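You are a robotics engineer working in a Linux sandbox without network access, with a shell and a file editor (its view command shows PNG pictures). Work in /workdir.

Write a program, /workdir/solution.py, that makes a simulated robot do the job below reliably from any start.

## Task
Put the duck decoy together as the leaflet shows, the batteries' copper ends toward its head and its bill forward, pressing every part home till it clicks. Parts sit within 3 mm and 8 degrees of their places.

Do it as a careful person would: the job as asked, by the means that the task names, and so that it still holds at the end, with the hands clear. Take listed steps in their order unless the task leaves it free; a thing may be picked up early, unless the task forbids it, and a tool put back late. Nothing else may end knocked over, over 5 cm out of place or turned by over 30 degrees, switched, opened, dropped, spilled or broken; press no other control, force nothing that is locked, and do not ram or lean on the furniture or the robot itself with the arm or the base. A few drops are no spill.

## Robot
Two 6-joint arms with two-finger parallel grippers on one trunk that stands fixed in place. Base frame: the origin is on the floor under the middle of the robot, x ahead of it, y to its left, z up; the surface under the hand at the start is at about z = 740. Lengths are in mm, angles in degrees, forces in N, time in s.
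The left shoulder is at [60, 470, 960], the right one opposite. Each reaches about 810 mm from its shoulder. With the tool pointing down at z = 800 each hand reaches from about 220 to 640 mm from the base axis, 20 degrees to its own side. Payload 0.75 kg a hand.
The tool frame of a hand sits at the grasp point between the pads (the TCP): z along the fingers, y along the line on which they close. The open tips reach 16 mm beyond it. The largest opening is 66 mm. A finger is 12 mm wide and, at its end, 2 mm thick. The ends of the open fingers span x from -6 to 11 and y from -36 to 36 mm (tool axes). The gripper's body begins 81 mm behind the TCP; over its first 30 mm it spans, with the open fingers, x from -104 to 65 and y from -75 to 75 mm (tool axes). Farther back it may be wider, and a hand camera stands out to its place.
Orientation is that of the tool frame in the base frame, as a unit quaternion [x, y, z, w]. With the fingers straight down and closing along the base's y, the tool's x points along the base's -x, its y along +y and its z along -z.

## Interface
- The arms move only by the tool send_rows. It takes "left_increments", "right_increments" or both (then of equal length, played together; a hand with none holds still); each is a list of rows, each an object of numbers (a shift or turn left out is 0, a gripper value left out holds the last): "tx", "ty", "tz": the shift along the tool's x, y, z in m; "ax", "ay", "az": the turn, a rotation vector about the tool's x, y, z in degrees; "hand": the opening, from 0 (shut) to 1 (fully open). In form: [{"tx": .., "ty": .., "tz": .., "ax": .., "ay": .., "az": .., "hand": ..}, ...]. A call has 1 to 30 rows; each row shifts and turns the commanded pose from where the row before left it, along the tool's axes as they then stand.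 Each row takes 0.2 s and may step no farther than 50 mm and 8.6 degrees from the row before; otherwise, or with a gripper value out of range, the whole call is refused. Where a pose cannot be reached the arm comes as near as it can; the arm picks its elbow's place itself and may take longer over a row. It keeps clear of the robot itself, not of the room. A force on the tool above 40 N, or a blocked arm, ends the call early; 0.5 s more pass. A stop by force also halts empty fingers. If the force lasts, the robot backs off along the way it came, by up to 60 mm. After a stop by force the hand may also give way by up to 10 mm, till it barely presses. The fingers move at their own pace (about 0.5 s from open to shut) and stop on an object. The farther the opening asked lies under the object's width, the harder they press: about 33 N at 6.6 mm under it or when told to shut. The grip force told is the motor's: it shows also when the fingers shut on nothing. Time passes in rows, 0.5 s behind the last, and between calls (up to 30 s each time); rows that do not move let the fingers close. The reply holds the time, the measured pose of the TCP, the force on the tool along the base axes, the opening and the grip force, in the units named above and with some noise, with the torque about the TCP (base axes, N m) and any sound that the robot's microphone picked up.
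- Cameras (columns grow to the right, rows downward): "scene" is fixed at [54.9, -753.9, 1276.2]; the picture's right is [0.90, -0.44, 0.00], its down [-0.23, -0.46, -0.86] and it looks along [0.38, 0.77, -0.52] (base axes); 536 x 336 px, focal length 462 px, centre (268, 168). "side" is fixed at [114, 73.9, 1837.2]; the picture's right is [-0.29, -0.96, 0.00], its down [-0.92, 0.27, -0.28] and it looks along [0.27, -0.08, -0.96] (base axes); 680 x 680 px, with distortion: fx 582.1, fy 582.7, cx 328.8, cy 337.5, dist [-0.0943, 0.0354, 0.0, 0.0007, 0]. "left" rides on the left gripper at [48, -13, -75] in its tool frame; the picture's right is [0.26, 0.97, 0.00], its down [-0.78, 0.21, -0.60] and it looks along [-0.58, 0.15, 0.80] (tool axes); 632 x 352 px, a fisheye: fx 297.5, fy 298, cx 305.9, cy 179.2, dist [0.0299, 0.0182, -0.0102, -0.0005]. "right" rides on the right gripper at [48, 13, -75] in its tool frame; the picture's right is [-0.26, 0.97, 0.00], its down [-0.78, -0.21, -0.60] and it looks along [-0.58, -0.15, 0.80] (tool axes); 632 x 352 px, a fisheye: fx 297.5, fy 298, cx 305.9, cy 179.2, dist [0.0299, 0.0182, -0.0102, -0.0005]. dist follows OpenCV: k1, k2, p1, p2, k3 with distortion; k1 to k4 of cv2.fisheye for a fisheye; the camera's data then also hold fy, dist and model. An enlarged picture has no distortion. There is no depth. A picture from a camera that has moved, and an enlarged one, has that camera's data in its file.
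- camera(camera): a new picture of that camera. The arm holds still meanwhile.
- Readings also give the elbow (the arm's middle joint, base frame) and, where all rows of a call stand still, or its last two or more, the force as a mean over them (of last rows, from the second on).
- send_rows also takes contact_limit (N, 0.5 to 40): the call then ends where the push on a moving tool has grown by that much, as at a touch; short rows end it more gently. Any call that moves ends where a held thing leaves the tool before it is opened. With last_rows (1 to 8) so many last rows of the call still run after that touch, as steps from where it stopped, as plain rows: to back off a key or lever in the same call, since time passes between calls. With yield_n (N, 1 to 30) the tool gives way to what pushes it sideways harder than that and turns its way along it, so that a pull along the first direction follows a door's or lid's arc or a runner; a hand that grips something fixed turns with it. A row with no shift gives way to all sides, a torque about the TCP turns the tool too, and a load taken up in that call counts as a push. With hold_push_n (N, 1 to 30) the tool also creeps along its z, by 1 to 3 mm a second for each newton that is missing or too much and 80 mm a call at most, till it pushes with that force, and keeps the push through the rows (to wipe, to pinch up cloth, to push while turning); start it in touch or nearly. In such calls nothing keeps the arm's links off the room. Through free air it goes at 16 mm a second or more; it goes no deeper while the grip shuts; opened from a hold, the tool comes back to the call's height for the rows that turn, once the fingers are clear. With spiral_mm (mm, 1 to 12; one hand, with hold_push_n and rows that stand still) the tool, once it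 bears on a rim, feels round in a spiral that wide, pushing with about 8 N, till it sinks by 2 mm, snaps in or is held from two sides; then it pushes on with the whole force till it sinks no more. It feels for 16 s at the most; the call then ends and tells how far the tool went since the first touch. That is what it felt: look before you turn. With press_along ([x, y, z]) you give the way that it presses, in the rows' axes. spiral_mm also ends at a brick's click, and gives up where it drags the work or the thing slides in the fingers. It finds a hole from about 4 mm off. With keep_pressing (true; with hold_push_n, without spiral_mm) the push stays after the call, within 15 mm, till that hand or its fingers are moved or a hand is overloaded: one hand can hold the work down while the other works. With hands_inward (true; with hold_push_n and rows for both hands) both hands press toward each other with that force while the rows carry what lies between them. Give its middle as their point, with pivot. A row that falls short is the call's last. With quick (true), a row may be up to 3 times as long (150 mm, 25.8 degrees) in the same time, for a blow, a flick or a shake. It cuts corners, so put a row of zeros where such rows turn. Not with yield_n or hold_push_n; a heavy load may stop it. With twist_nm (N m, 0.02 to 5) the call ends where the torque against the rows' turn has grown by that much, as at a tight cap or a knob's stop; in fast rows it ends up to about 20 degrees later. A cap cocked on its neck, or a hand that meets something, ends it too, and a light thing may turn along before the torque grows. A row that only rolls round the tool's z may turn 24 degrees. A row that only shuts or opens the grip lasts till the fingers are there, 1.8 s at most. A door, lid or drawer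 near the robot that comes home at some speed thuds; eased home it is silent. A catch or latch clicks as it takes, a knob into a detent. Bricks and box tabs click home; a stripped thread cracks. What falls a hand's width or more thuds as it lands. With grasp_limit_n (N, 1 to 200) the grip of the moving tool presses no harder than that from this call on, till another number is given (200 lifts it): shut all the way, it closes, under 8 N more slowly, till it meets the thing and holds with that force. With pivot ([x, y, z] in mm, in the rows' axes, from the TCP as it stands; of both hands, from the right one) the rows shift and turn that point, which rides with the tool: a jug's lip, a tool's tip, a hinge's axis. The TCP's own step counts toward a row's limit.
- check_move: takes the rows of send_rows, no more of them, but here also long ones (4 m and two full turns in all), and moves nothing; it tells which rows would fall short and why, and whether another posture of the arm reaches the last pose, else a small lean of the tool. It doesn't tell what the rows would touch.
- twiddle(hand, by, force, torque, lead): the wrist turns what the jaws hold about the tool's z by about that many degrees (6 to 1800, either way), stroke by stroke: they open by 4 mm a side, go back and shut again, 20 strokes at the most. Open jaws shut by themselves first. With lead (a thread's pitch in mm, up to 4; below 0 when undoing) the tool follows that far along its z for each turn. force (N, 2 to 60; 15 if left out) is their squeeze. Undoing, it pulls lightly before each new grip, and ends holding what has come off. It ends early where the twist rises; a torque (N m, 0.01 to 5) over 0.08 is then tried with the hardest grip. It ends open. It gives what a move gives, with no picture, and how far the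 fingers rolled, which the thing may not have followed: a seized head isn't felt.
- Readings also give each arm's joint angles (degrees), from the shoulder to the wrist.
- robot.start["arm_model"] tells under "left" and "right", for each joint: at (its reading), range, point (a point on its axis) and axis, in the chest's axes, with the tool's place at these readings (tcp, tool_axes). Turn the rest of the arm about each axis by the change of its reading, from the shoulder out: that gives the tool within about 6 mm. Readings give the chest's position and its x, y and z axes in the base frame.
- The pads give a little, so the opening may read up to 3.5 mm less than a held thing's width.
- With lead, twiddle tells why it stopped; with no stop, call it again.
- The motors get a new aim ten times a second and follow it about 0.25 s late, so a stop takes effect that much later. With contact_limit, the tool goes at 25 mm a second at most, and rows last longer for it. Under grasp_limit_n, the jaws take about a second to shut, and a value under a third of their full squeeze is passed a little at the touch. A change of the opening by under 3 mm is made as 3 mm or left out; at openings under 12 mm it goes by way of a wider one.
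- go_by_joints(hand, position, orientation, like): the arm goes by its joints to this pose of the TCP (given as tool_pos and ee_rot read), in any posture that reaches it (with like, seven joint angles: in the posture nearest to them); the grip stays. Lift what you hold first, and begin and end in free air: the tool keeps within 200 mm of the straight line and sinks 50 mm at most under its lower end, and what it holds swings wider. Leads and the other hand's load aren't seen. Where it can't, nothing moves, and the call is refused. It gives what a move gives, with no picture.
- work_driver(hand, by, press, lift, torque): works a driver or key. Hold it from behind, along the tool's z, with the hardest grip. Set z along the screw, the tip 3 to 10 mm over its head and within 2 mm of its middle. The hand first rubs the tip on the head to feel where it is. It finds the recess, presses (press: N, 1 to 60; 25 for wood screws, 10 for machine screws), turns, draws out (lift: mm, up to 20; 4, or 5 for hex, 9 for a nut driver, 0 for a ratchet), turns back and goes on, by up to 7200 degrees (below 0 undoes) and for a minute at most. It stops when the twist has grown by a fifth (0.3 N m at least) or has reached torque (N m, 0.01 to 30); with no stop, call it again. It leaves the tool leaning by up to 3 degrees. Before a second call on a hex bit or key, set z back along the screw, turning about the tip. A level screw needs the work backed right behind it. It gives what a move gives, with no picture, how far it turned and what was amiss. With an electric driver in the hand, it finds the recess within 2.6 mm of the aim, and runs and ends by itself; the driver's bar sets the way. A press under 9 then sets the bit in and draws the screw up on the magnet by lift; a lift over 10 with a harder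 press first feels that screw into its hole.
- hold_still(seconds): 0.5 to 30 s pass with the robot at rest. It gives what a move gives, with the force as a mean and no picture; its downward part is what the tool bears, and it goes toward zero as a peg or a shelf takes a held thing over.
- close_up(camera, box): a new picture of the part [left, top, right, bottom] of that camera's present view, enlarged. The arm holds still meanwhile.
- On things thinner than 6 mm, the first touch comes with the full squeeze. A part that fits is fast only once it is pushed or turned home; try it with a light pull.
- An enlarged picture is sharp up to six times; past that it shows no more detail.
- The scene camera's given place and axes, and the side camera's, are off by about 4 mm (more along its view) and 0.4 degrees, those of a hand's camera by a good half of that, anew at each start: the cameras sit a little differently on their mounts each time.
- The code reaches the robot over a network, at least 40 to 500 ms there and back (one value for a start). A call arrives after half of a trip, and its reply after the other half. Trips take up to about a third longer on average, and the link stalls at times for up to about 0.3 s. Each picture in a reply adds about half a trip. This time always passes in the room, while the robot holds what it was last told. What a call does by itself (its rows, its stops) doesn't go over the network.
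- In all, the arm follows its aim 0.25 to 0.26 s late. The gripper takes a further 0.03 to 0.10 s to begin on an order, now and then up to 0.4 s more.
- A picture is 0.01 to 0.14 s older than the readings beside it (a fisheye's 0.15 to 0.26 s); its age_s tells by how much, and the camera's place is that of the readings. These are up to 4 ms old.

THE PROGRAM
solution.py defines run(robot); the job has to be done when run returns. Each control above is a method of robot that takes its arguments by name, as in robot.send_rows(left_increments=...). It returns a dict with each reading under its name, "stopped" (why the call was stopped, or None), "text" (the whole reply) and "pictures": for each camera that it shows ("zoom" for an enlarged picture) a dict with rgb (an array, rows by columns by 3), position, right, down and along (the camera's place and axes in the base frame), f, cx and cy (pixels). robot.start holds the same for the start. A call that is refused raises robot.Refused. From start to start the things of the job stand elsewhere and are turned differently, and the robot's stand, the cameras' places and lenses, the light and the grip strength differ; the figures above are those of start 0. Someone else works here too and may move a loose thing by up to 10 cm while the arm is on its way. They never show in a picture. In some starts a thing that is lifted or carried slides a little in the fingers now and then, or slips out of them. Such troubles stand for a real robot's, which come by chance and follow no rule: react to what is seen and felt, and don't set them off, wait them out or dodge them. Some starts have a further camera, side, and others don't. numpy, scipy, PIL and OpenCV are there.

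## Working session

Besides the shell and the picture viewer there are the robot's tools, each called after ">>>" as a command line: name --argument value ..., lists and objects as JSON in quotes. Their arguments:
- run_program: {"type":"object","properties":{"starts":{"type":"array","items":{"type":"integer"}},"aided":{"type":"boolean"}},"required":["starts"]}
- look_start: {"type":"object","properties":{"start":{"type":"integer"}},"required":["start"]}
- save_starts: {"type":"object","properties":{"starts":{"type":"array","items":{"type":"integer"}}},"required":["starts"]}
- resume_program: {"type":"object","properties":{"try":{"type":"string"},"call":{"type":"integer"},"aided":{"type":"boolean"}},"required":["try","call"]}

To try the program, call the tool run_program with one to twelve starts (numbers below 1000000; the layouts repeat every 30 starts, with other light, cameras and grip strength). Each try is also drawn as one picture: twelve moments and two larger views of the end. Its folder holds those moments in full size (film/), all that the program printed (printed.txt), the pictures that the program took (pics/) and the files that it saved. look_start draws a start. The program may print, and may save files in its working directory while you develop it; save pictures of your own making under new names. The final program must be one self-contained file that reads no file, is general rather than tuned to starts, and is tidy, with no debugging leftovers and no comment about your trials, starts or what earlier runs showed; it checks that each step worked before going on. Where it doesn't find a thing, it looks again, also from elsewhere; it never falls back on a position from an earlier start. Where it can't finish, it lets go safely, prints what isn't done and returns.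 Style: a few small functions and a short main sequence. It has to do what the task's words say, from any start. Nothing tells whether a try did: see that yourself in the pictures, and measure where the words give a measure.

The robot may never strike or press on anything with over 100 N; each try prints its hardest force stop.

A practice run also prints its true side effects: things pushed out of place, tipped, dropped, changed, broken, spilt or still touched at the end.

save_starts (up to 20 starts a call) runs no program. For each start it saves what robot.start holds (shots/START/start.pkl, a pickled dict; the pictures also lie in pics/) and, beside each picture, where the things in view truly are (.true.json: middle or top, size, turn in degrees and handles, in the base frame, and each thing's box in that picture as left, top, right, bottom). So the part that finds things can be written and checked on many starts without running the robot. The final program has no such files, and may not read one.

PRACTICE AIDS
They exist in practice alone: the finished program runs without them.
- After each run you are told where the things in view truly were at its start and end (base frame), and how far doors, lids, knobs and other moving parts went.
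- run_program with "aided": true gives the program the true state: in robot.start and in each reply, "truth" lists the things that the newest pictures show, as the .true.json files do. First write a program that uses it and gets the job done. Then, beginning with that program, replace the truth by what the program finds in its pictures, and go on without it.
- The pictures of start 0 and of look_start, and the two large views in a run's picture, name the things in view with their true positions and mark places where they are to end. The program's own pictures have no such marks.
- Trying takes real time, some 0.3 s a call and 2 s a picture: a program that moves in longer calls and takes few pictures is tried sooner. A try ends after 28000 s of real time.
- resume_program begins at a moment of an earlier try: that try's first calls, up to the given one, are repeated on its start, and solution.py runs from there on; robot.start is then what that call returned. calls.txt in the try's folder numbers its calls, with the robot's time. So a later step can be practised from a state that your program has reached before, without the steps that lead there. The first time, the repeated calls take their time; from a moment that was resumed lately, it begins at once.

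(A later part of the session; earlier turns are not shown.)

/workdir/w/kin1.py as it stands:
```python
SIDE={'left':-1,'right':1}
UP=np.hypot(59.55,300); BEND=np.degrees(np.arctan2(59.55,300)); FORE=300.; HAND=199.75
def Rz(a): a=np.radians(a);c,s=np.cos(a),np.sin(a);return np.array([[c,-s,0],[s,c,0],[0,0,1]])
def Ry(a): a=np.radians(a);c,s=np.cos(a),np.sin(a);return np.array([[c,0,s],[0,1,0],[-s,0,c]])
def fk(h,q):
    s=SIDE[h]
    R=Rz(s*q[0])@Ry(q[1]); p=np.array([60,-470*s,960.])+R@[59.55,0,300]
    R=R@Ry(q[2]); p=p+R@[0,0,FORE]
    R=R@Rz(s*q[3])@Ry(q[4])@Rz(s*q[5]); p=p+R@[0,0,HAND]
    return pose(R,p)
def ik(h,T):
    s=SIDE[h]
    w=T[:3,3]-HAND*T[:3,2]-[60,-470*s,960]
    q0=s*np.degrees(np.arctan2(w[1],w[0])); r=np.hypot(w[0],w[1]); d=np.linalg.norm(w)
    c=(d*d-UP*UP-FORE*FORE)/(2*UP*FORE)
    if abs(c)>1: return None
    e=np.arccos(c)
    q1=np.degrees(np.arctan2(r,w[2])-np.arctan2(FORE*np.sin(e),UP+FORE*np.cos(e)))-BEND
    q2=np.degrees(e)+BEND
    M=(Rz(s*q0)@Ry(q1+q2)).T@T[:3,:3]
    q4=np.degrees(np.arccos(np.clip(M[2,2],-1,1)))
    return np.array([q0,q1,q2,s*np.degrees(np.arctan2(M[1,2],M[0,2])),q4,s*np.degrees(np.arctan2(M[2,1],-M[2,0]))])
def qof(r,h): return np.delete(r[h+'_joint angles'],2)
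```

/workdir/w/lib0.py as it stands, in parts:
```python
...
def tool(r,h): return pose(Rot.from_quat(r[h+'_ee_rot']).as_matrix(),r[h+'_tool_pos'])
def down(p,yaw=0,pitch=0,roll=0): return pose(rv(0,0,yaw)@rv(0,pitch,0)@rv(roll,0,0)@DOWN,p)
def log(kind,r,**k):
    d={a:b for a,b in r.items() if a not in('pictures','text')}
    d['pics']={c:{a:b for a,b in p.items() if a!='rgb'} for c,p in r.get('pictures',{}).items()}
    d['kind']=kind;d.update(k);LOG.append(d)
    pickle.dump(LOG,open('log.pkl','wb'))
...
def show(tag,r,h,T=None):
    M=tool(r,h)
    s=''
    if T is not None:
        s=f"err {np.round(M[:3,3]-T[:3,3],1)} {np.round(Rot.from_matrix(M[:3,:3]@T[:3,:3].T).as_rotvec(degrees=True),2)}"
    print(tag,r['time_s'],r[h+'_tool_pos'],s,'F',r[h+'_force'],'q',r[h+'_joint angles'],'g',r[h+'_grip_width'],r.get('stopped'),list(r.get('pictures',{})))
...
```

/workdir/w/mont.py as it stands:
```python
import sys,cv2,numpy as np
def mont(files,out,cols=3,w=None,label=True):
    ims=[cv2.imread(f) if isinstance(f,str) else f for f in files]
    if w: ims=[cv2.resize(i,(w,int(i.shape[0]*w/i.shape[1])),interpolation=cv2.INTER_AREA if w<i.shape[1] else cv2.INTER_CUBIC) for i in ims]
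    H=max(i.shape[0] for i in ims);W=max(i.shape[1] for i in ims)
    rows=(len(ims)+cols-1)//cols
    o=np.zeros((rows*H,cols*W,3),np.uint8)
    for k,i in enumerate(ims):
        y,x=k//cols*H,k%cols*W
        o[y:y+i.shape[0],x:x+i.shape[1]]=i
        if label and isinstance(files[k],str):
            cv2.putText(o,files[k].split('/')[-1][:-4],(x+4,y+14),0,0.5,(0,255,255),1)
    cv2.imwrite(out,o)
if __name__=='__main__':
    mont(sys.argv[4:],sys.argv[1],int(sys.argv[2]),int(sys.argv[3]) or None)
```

View /workdir/w/a.png

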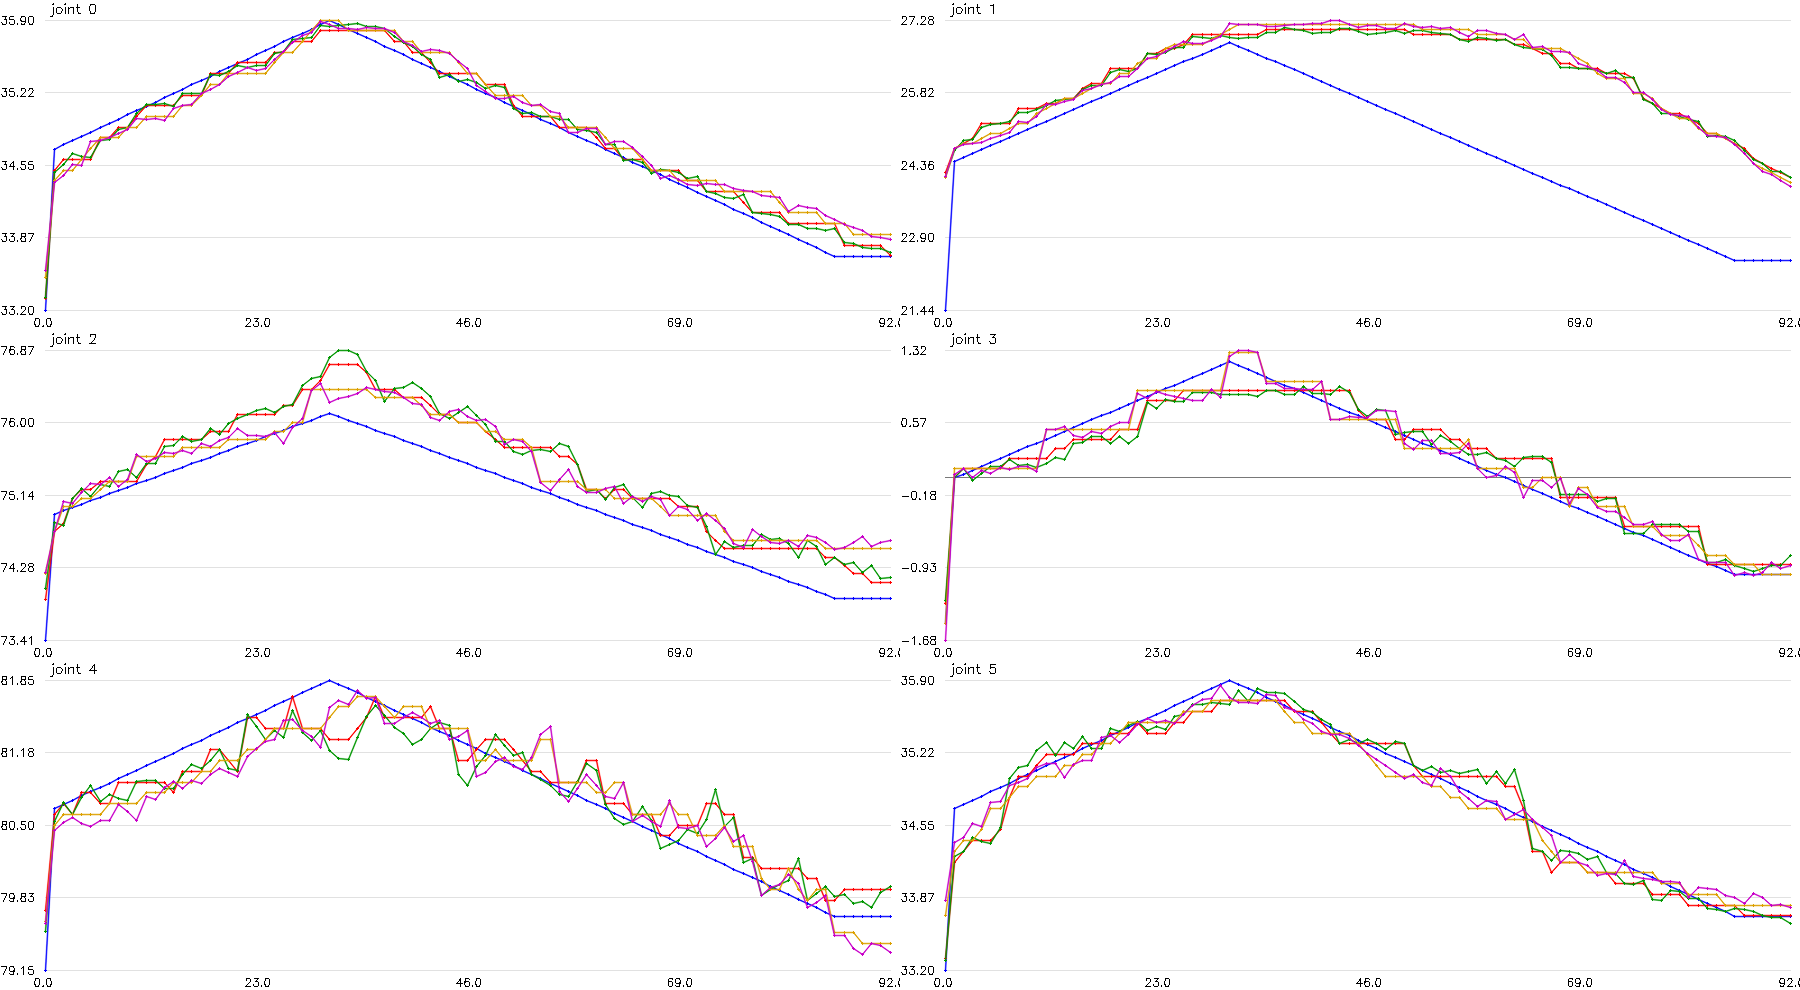

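```bash
cd /workdir; cat > w/cam0.py <<'EOF'
def axes(c): return np.array([c['right'],c['down'],c['along']],float)
def project(c,P):
    X=(np.asarray(P,float)-c['position'])@axes(c).T
    x=X[...,:2]/X[...,2:]
    if c.get('model')=='fisheye':
        r=np.linalg.norm(X[...,:2],axis=-1,keepdims=True);t=np.arctan2(r,X[...,2:]);k=c['dist']
        x=X[...,:2]/np.maximum(r,1e-9)*t*(1+k[0]*t**2+k[1]*t**4+k[2]*t**6+k[3]*t**8)
    elif c.get('model')=='radial':
        k=c['dist'];r2=(x**2).sum(-1,keepdims=True);x=x*(1+k[0]*r2+k[1]*r2**2)
    return x*[c['f'],c.get('fy',c['f'])]+[c['cx'],c['cy']]
def zoom(robot,cam,c,P,rad):
    P=np.asarray(P,float);u=project(c,P);d=np.linalg.norm(P-c['position'])
    a=c['f']*rad/d
    H,W=(336,536) if cam=='scene' else (680,680) if cam=='side' else (352,632)
    box=[int(max(0,u[0]-a)),int(max(0,u[1]-a)),int(min(W,u[0]+a)),int(min(H,u[1]+a))]
    r=robot.close_up(camera=cam,box=box);log('zoom',r,cam=cam,box=box);return r
def handcam(r,h,start):
    T=tool(r,h);T0=tool(start,h);c=dict(start['pictures'][h]);M=T@np.linalg.inv(T0)
    c['position']=M[:3,:3]@c['position']+M[:3,3]
    for k in('right','down','along'):c[k]=M[:3,:3]@c[k]
    return c
EOF
cat w/base0.py w/kin1.py w/cam0.py > w/lib0.py; cp w/lib0.py solution.py; cat >> solution.py <<'EOF'
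def run(robot):
    t0=time.time()
    S=robot.start; log('start',S)
    def goj(h,T):
        r=robot.go_by_joints(hand=h,position=T[:3,3].tolist(),orientation=Rot.from_matrix(T[:3,:3]).as_quat().tolist()); log('move',r,cmd=T); show('j',r,h,T); return r
    goj('right',down([200,-720,1050],yaw=-60)); goj('left',down([200,720,1050],yaw=60))
    for cam in('scene','side'):
        c=S['pictures'][cam]
        for P,rad in (([455,-55,830],165),([505,-55,840],90),([415,-55,840],90),([506,-373,756],70),([316,-300,759],120),([442,298,752],90),([459,99,747],30),([590,-170,760],40),([590,-340,750],80)):
            zoom(robot,cam,c,P,rad)
    D=[465,-55,830]
    for h,T in (('right',down([400,-55,960])),('right',down([420,-55,930],pitch=20)),('right',down([420,-150,900],yaw=50,pitch=-10)),('right',down([470,-200,880],yaw=90,pitch=-20)),('right',down([470,-250,850],yaw=90,pitch=-35)),('right',down([350,-150,920],yaw=30,pitch=-10)),('right',down([450,-100,950],yaw=90,pitch=10)),('right',down([200,-720,1050],yaw=-60)),
                ('left',down([440,80,900],yaw=-70,pitch=-15)),('left',down([470,140,850],yaw=-90,pitch=-35)),('left',down([400,0,940],yaw=-40,pitch=-5))):
        try: r=goj(h,T)
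        except robot.Refused as e: print(e); continue
        if T[0,3]<250: continue
        r=robot.hold_still(seconds=0.5)
        zoom(robot,h,handcam(r,h,S),D,130)
        zoom(robot,h,handcam(r,h,S),D,2000)
    print(time.time()-t0)
EOF
```

```text
(no output)
```

>>> run_program --starts '[4]'

```text
start 4: the program ran to its end; ended at 39 s after 58 calls; force stops 0; side effects: none; picture: runs/008_start4/film.png
truly, at the start (base frame, mm): decoy battery middle [404.0, -386.0, 753.0], turned -72.0 degrees; decoy battery middle [658.0, -395.0, 753.0], turned 173.0 degrees; remote receiver middle [459.0, 99.0, 747.0], turned -11.0 degrees; battery hatch middle [442.0, 298.0, 752.0], turned 59.0 degrees; duck head middle [506.0, -373.0, 756.0], turned 133.0 degrees; decoy wing middle [316.0, 190.0, 759.0], turned 0.0 degrees; decoy wing middle [316.0, -300.0, 759.0], turned 180.0 degrees; scrap tray middle [423.0, 583.0, 755.0], turned -90.0 degrees; brown fuse middle [323.0, -665.0, 762.0], turned 0.0 degrees; yellow fuse middle [363.0, -665.0, 762.0], turned 0.0 degrees; green fuse middle [403.0, -665.0, 762.0], turned 0.0 degrees; orange fuse middle [443.0, -665.0, 762.0], turned 0.0 degrees; chipped propeller middle [688.0, 515.0, 757.0], turned -90.0 degrees; red fuse middle [483.0, -665.0, 762.0], turned 0.0 degrees; white fuse middle [523.0, -665.0, 762.0], turned 0.0 degrees; blue fuse middle [563.0, -665.0, 762.0], turned 0.0 degrees
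truly, at the end (base frame, mm): decoy battery middle [404.0, -386.0, 753.0], turned -72.0 degrees; decoy battery middle [658.0, -395.0, 753.0], turned 173.0 degrees; remote receiver middle [459.0, 99.0, 747.0], turned -11.0 degrees; battery hatch middle [442.0, 298.0, 752.0], turned 59.0 degrees; duck head middle [506.0, -373.0, 756.0], turned 133.0 degrees; decoy wing middle [316.0, 190.0, 759.0], turned 0.0 degrees; decoy wing middle [316.0, -300.0, 759.0], turned 180.0 degrees; brown fuse middle [323.0, -665.0, 762.0], turned 0.0 degrees; duck decoy leaflet middle [703.0, 9.0, 873.0], turned -85.0 degrees; yellow fuse middle [363.0, -665.0, 762.0], turned 0.0 degrees; green fuse middle [403.0, -665.0, 762.0], turned 0.0 degrees; orange fuse middle [443.0, -665.0, 762.0], turned 0.0 degrees; red fuse middle [483.0, -665.0, 762.0], turned 0.0 degrees; white fuse middle [523.0, -665.0, 762.0], turned 0.0 degrees
j 2.2 [200.1, -717.1, 1045.4] err [ 0.1  2.9 -4.6] [0.54 0.48 0.1 ] F [-2.4, 3.1, -2.3] q [-60.3, -13.6, 0.0, 107.5, -0.1, 86.8, -0.5] g 65.9 None []
j 4.2 [202.2, 722.3, 1042.1] err [ 2.2  2.3 -7.9] [-1.17  0.65 -0.25] F [1.6, 1.7, 1.1] q [-60.5, -12.1, 0.0, 106.7, -0.1, 86.8, -0.8] g 65.9 None []
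j 9.2 [399.0, -58.5, 952.3] err [-1.  -3.5 -7.7] [-0.92  0.92 -0.34] F [-4.2, -4.6, -1.5] q [50.5, 39.8, 0.0, 50.3, 0.2, 91.3, 50.7] g 65.9 None []
it found no way there; nothing moved
j 12.1 [416.7, -150.7, 879.9] err [ -3.3  -0.7 -20.1] [-1.61  1.93 -0.32] F [3.3, 3.7, -0.4] q [41.2, 25.2, 0.0, 90.0, 1.8, 57.4, -9.3] g 65.9 None []
j 15.0 [465.2, -202.0, 873.6] err [-4.8 -2.  -6.4] [-0.88  0.95 -0.24] F [-2.3, -2.0, 0.2] q [26.4, 27.0, 0.0, 90.3, 21.0, 56.5, -74.0] g 65.9 None []
j 17.5 [468.8, -249.2, 847.8] err [-1.2  0.8 -2.2] [-0.51  0.13  0.38] F [1.1, 0.7, 0.7] q [14.7, 27.1, 0.0, 101.5, 44.5, 51.6, -104.4] g 65.9 None []
j 21.1 [350.0, -151.4, 903.8] err [  0.   -1.4 -16.2] [-1.3   1.45  0.18] F [2.8, 2.8, 0.0] q [49.1, 15.0, 0.0, 101.2, -3.6, 56.2, 20.6] g 65.9 None []
j 24.4 [447.3, -100.2, 942.3] err [-2.7 -0.2 -7.7] [-0.63  0.58  0.11] F [-5.3, -5.3, -2.2] q [46.2, 48.5, 0.0, 36.8, -7.1, 102.7, -45.0] g 65.9 None []
j 28.6 [202.2, -721.7, 1043.3] err [ 2.2 -1.7 -6.7] [1.28 0.85 0.67] F [2.4, -3.1, 2.3] q [-60.4, -12.1, 0.0, 106.5, -0.2, 87.2, -1.1] g 65.9 None []
j 31.3 [437.3, 85.0, 892.5] err [-2.7  5.  -7.5] [0.86 1.12 0.41] F [-2.4, 2.3, 1.2] q [43.1, 32.7, 0.0, 75.5, 7.8, 60.0, -29.7] g 65.9 None []
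j 34.1 [467.6, 140.1, 846.7] err [-2.4  0.1 -3.3] [ 0.46  0.39 -0.38] F [0.4, -0.6, 1.1] q [27.9, 33.2, 0.0, 90.6, 43.0, 47.8, -89.8] g 65.9 None []
j 37.5 [399.2, 1.8, 932.3] err [-0.8  1.8 -7.7] [ 0.67  0.48 -0.27] F [-3.7, 4.9, -0.9] q [54.5, 48.8, 0.0, 37.6, -1.2, 89.6, 14.1] g 65.9 None []
37.52003526687622
```

```bash
cd /workdir; ls runs/008_start4/pics/*.png; python3 w/mont.py w/a.png 5 380 $(ls runs/008_start4/pics/*zoom.png | tail -20)
```

```text
runs/008_start4/pics/000_left.png
runs/008_start4/pics/000_right.png
runs/008_start4/pics/000_scene.png
runs/008_start4/pics/000_side.png
runs/008_start4/pics/003_zoom.png
runs/008_start4/pics/004_zoom.png
runs/008_start4/pics/005_zoom.png
runs/008_start4/pics/006_zoom.png
runs/008_start4/pics/007_zoom.png
runs/008_start4/pics/008_zoom.png
runs/008_start4/pics/009_zoom.png
runs/008_start4/pics/010_zoom.png
runs/008_start4/pics/011_zoom.png
runs/008_start4/pics/012_zoom.png
runs/008_start4/pics/014_zoom.png
runs/008_start4/pics/015_zoom.png
runs/008_start4/pics/016_zoom.png
runs/008_start4/pics/017_zoom.png
runs/008_start4/pics/018_zoom.png
runs/008_start4/pics/019_zoom.png
runs/008_start4/pics/020_zoom.png
runs/008_start4/pics/021_zoom.png
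runs/008_start4/pics/025_zoom.png
runs/008_start4/pics/026_zoom.png
runs/008_start4/pics/030_zoom.png
runs/008_start4/pics/031_zoom.png
runs/008_start4/pics/035_zoom.png
runs/008_start4/pics/036_zoom.png
runs/008_start4/pics/039_zoom.png
runs/008_start4/pics/040_zoom.png
runs/008_start4/pics/044_zoom.png
runs/008_start4/pics/045_zoom.png
runs/008_start4/pics/048_zoom.png
runs/008_start4/pics/049_zoom.png
runs/008_start4/pics/054_zoom.png
runs/008_start4/pics/055_zoom.png
runs/008_start4/pics/059_zoom.png
runs/008_start4/pics/060_zoom.png
runs/008_start4/pics/063_zoom.png
runs/008_start4/pics/064_zoom.png
```

View /workdir/w/a.png

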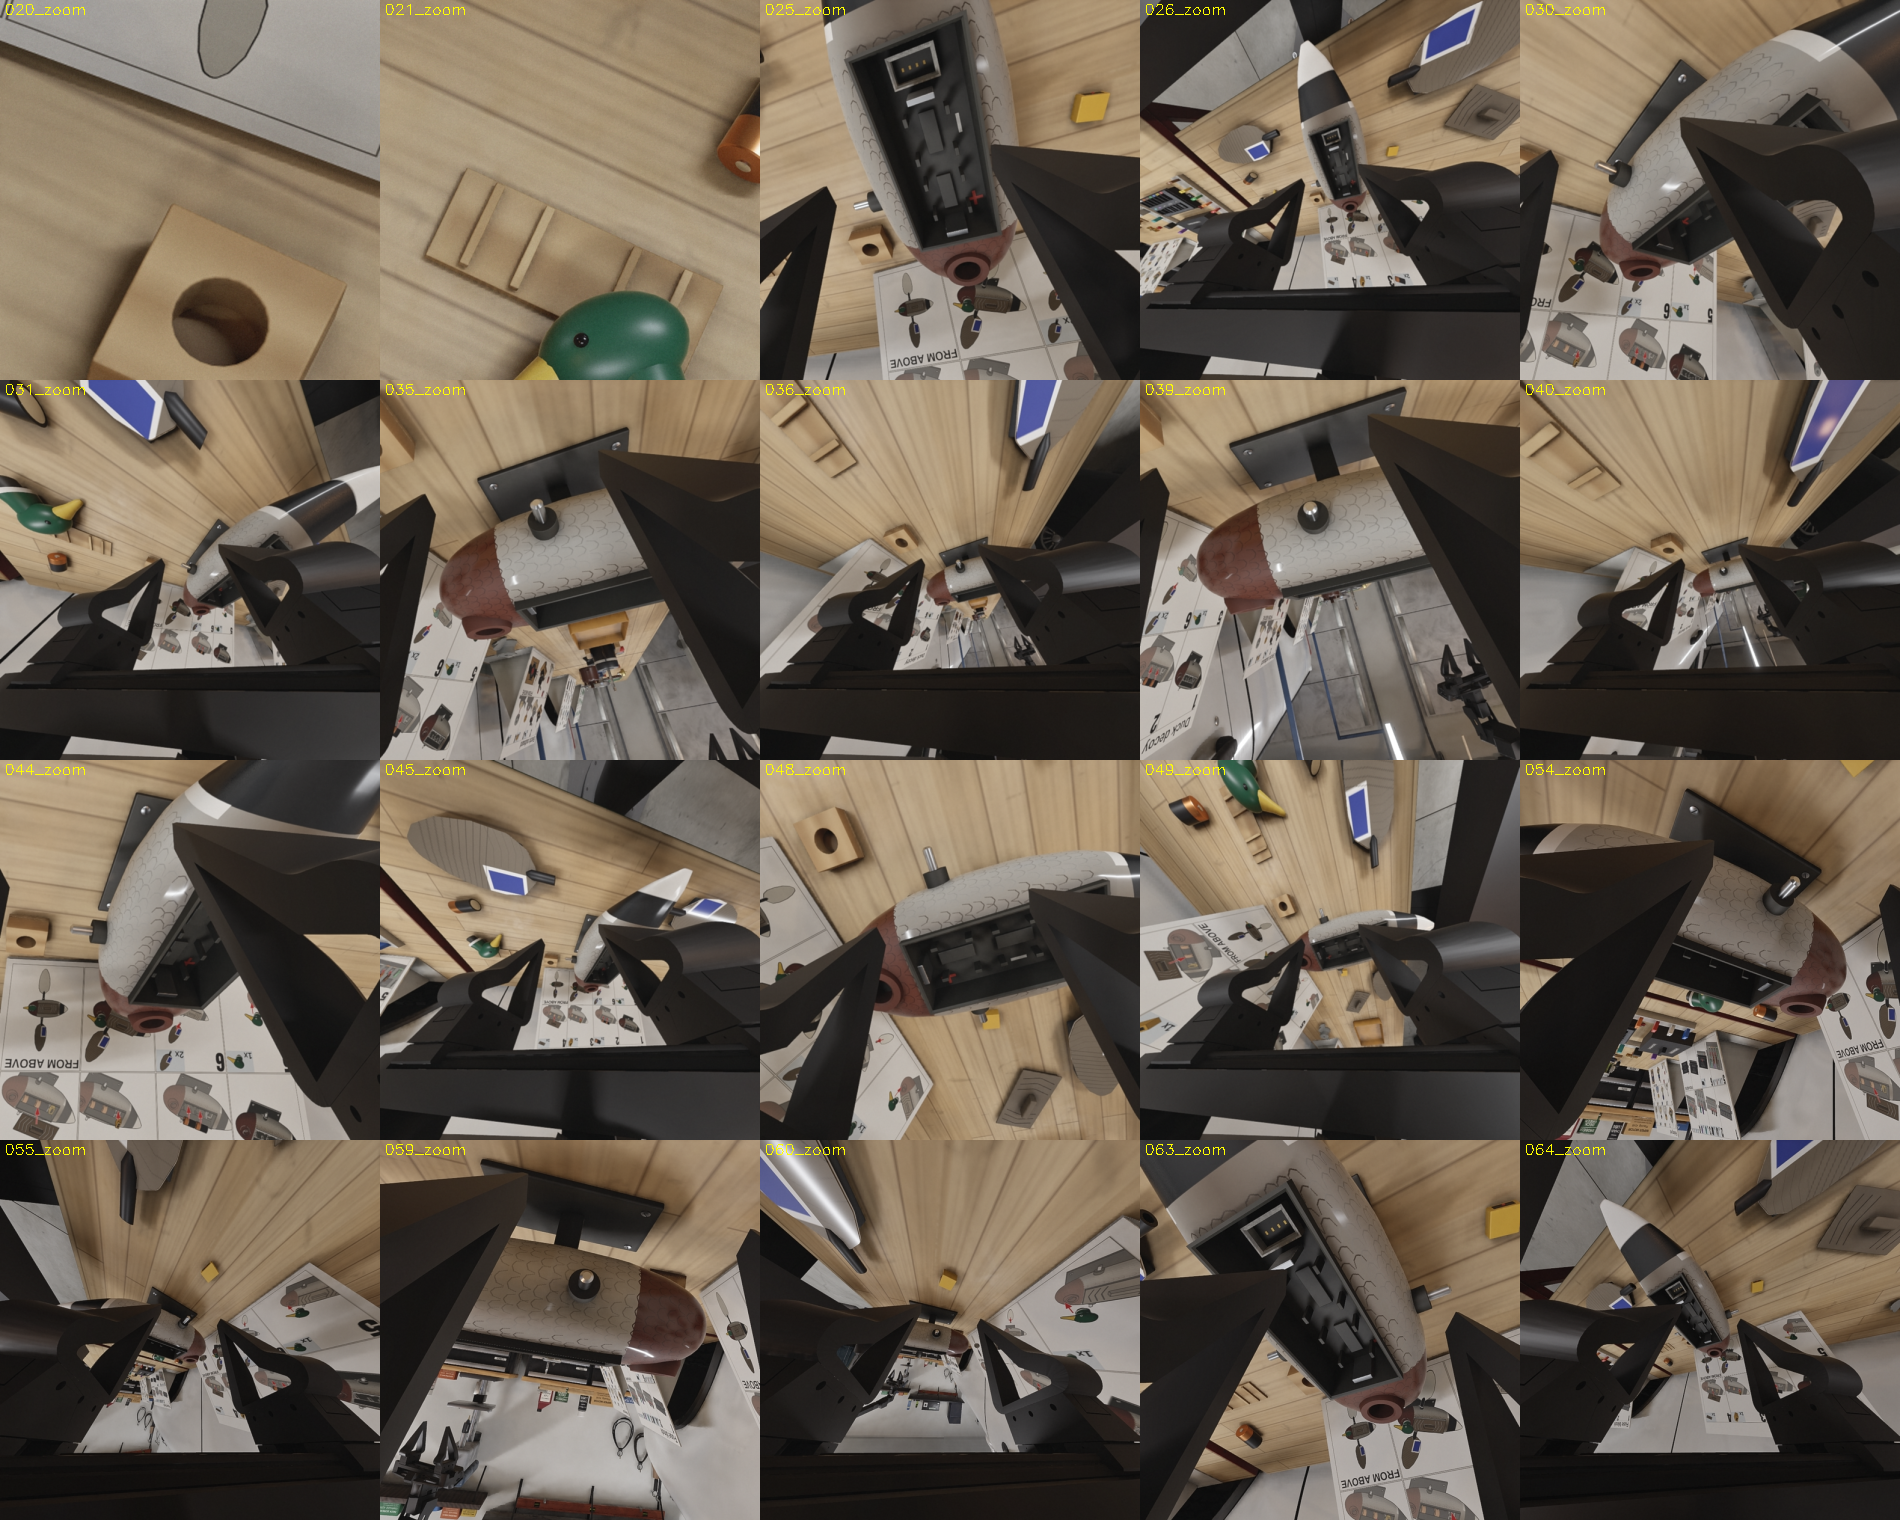

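```bash
cd /workdir; cat > w/grid.py <<'EOF'
import sys,cv2,numpy as np
from mont import mont
def grid(f,box=None,size=900,step=None,gamma=0.7):
    im=cv2.imread(f) if isinstance(f,str) else f
    x0,y0,x1,y1=box or (0,0,im.shape[1],im.shape[0])
    s=size/max(x1-x0,y1-y0)
    M=np.array([[s,0,-x0*s],[0,s,-y0*s]])
    o=cv2.warpAffine(im,M,(int((x1-x0)*s),int((y1-y0)*s)),flags=cv2.INTER_CUBIC)
    o=(255*(o/255.)**gamma).astype(np.uint8)
    step=step or (50 if x1-x0>300 else 20)
    for x in range(-(-x0//step)*step,x1,step):
        cv2.putText(o,str(x),(int((x-x0)*s)-10,12),0,.4,(0,255,255))
        for y in range(-(-y0//step)*step,y1,step):
            cv2.drawMarker(o,(int(round((x-x0)*s)),int(round((y-y0)*s))),(0,255,255),cv2.MARKER_CROSS,5,1)
    for y in range(-(-y0//step)*step,y1,step): cv2.putText(o,str(y),(0,int((y-y0)*s)+4),0,.4,(0,255,255))
    return o
EOF
cd w; python3 - <<'EOF'
from grid import *
P='../runs/008_start4/pics/'
mont([grid(P+f+'_zoom.png',size=950) for f in('014','003','025','063')],'a.png',2)
EOF
```

```text
(no output)
```

View /workdir/w/a.png

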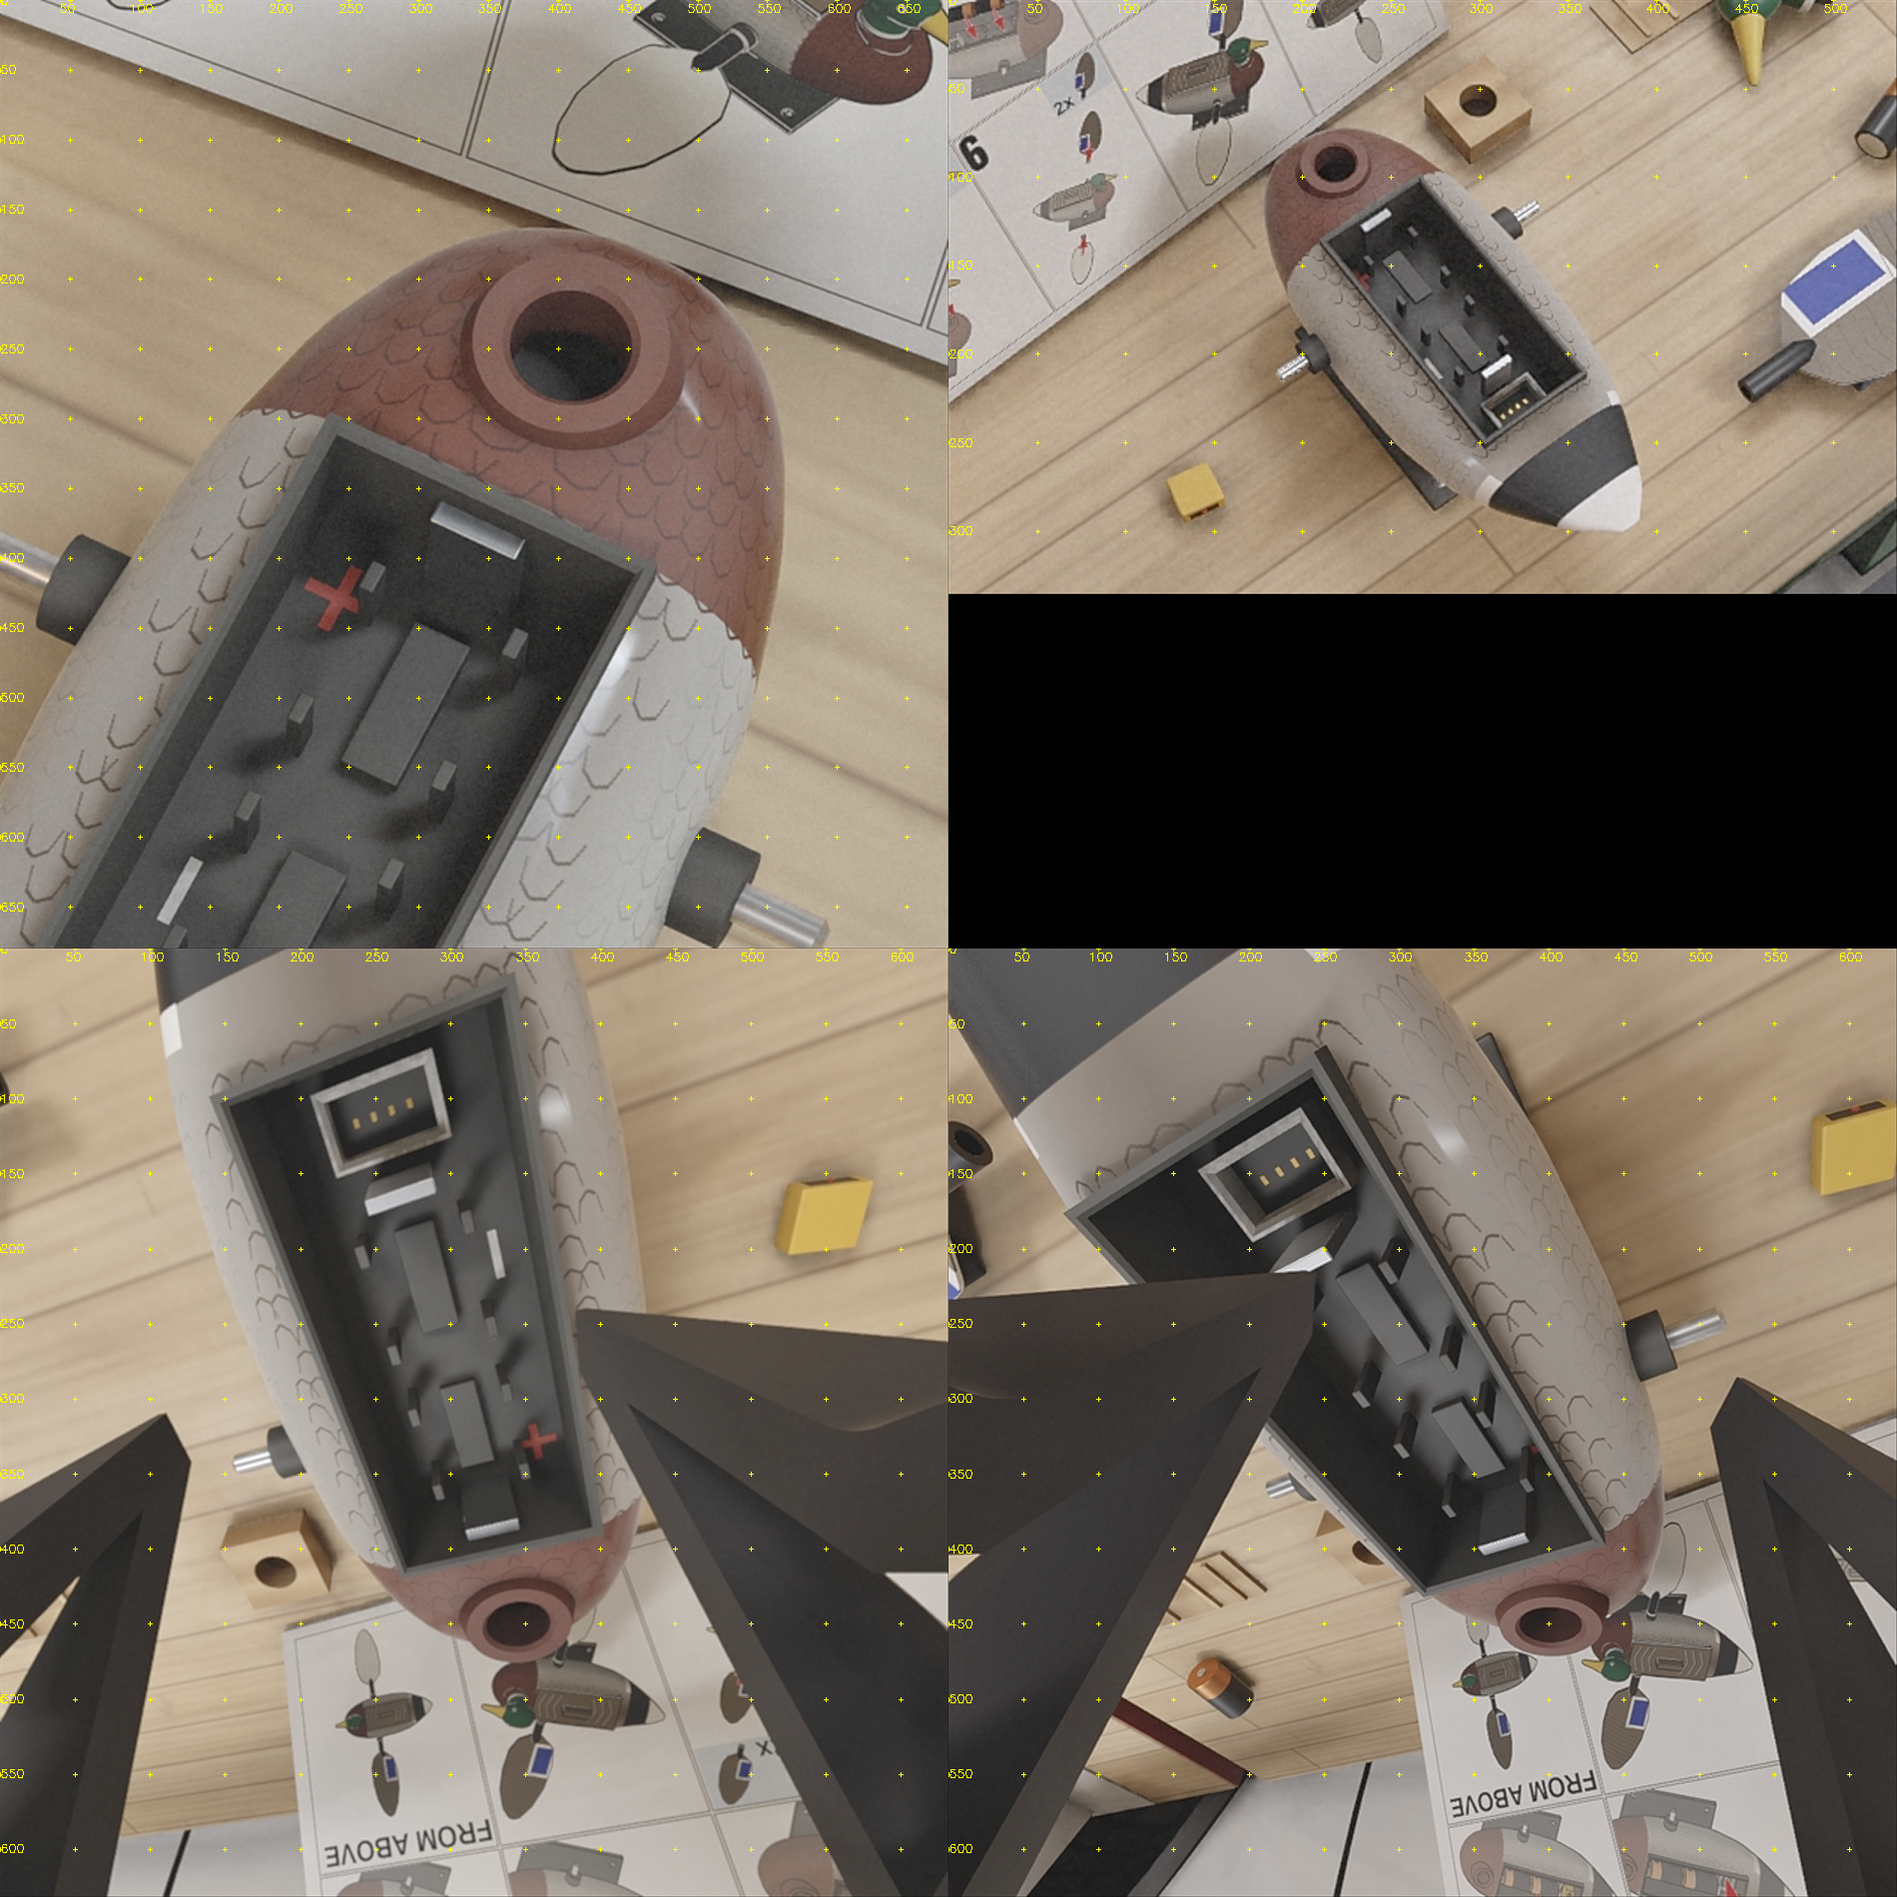

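```bash
cd /workdir/w; cat > ba.py <<'EOF'
from lib0 import *
import json
from scipy.optimize import least_squares
def load(f):
    c=json.load(open(f+'.json')); c={k:(np.array(v,float) if isinstance(v,list) else v) for k,v in c.items()}
    c['rgb']=cv2.imread(f+'.png')[:,:,::-1].copy(); return c
def ortho(c):
    U,_,V=np.linalg.svd(axes(c)); return U@V
def moved(c,d):
    c=dict(c);R=ortho(c)@Rot.from_rotvec(d[3:],degrees=True).as_matrix().T
    c['right'],c['down'],c['along']=R;c['position']=c['position']+d[:3];return c
def bundle(cams,obs,sig):
    names=sorted({n for o in obs.values() for n in o if sum(n in p for p in obs.values())>1})
    X=[]
    for n in names:
        A=np.zeros((3,3));b=np.zeros(3)
        for v,o in obs.items():
            if n in o:
                c=cams[v];d=np.r_[(np.array(o[n])-[c['cx'],c['cy']])/c['f'],1]@axes(c);d/=np.linalg.norm(d)
                M=np.eye(3)-np.outer(d,d);A+=M;b+=M@c['position']
        X.append(np.linalg.solve(A,b))
    V=list(obs)
    def res(p):
        D=p[:6*len(V)].reshape(-1,6);P=p[6*len(V):].reshape(-1,3);out=[]
        for v,d in zip(V,D):
            c=moved(cams[v],d);idx=[i for i,n in enumerate(names) if n in obs[v]]
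            out.append((project(c,P[idx])-[obs[v][names[i]] for i in idx]).ravel());out.append(d/np.repeat(sig[v],3))
        return np.concatenate(out)
    r=least_squares(res,np.r_[np.zeros(6*len(V)),np.ravel(X)],loss='soft_l1')
    print('rms',np.sqrt(np.mean(r.fun**2)),np.abs(r.fun).max())
    D=r.x[:6*len(V)].reshape(-1,6)
    for v,d in zip(V,D):print(v,np.round(d,2))
    return dict(zip(names,r.x[6*len(V):].reshape(-1,3))),dict(zip(V,D))
EOF
python3 - <<'EOF'
from ba import *
P='../runs/008_start4/pics/'
raw={'014':((0,0),680,dict(rFL=(329,418),rFR=(656,567),neck=(575,347),cF=(478,531),plus=(334,600),minus=(180,892),p1FL=(415,624),p1FR=(470,649),p1BR=(396,789),p1BL=(342,763),shR=(823,935),o1FL=(372,578),o1FR=(516,645),o1BL=(300,711),o1BR=(444,778),o0FL=(248,809),o0FR=(391,876))),
'003':((950,0),536,dict(rFL=(1323,240),rFR=(1425,177),rBR=(1590,377),rBL=(1488,444),neck=(1336,163),shL=(1283,378),shR=(1539,206),cF=(1378,221),cB=(1499,367),pin0=(1528,402),pin3=(1505,416))),
'025':((0,950),632,dict(rBR=(210,1100),rBL=(514,977),rFL=(601,1533),rFR=(404,1577),sBR=(311,1099),sBL=(433,1051),sFL=(451,1137),sFR=(335,1178),pin0=(357,1125),pin1=(374,1118),pin2=(392,1112),pin3=(410,1105),cB=(401,1198),cF=(493,1531),plus=(539,1444),minus=(497,1256),neck=(521,1626),shR=(236,1466),p0BR=(394,1234),p0BL=(434,1223),p0FL=(460,1326),p0FR=(425,1334),p1BR=(441,1388),p1BL=(474,1382),p1FL=(492,1464),p1FR=(461,1469),o0BR=(362,1260),o0BL=(468,1224),o0FR=(395,1358),o0FL=(494,1329),o1BR=(414,1420),o1BL=(507,1394),o1FR=(439,1495),o1FL=(525,1473))),
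'063':((950,950),632,dict(rBR=(1067,1216),rBL=(1317,1067),rFL=(1608,1546),rFR=(1427,1596),sBR=(1200,1172),sBL=(1302,1109),sFL=(1353,1182),sFR=(1256,1244),pin0=(1267,1182),pin1=(1283,1173),pin2=(1298,1164),pin3=(1312,1155),cF=(1506,1546),neck=(1551,1628),shL=(1724,1322),shR=(1270,1491),p0BR=(1339,1281),p0BL=(1373,1263),p0FL=(1432,1353),p0FR=(1400,1367),p1BR=(1434,1412),p1BL=(1463,1402),p1FL=(1505,1471),p1FR=(1477,1480),o0BL=(1391,1274),o0FL=(1450,1361),o0FR=(1362,1397),o1BL=(1487,1420),o1BR=(1405,1452),o1FL=(1529,1487),o1FR=(1450,1511)))}
cams={v:load(P+v+'_zoom') for v in raw}
obs={v:{n:(np.array(p)-o)*w/950 for n,p in d.items()} for v,(o,w,d) in raw.items()}
X,D=bundle(cams,obs,{'014':(4,.4),'003':(4,.4),'025':(20,4),'063':(20,4)})
c=(X['rFL']+X['rFR']+X['rBL']+X['rBR'])/4
x=X['rFL']+X['rFR']-X['rBL']-X['rBR'];x/=np.linalg.norm(x);y=X['rFL']-X['rFR']+X['rBL']-X['rBR'];y-=x*(x@y);y/=np.linalg.norm(y)
R=np.array([x,y,np.cross(x,y)]);print(c,R)
for n,p in X.items():print(n,np.round(R@(p-c),1))
pickle.dump((c,R,D),open('ba1.pkl','wb'))
EOF
```

```text
rms 0.6228979442368625 3.1737462538602017
014 [-0.24  0.59  1.89  0.5  -0.19 -0.19]
003 [ 0.43 -0.8  -2.21 -0.13  0.15  0.28]
025 [-0.6   2.72  7.37 -1.19  0.07 -3.16]
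063 [-4.13  2.33 -1.28 -1.36 -1.42 -0.22]
[424.83235685 -52.21757521 872.24802885] [[ 0.99997266  0.00274729  0.00686486]
 [-0.00287579  0.9998195   0.01878045]
 [-0.00681203 -0.01879968  0.99980006]]
cB [-40.9   0.5  -4.6]
cF [67.8 -0.2 -7.1]
minus [-12.8  20.5 -31.8]
neck [106.1  -0.8   1.1]
o0BL [-27.1  14.4 -18.3]
o0FL [  2.9  14.7 -18.5]
o0FR [  2.5 -14.9 -16.8]
o1BL [ 24.4  14.6 -17.6]
o1BR [ 24.5 -15.  -16.9]
o1FL [ 54.1  14.5 -16.6]
o1FR [ 54.2 -15.3 -16.4]
p0BL [-27.    5.3 -32.1]
p0BR [-27.2  -6.3 -31.6]
p0FL [  4.4   5.1 -31.8]
p0FR [  3.5  -5.7 -30. ]
p1BL [ 23.7   5.  -30.7]
p1BR [ 23.9  -6.1 -31.9]
p1FL [ 53.9   4.8 -27.7]
p1FR [ 54.3  -6.5 -28.5]
pin0 [-56.3  -7.8 -34.2]
pin1 [-56.2  -3.  -35. ]
pin2 [-56.2   1.9 -35. ]
pin3 [-56.4   6.9 -34. ]
plus [ 51.6  20.7 -28.5]
rBL [-72.6  33.3   0.5]
rBR [-73.4 -33.3  -0.5]
rFL [72.8 33.5 -0.5]
rFR [ 73.2 -33.5   0.5]
sBL [-66.1  15.5 -24.6]
sBR [-66.  -15.9 -24.9]
sFL [-47.6  15.2 -27.5]
sFR [-46.7 -16.5 -25.8]
shL [ 36.7  87.3 -42.8]
shR [ 36.5 -89.1 -38.5]
```

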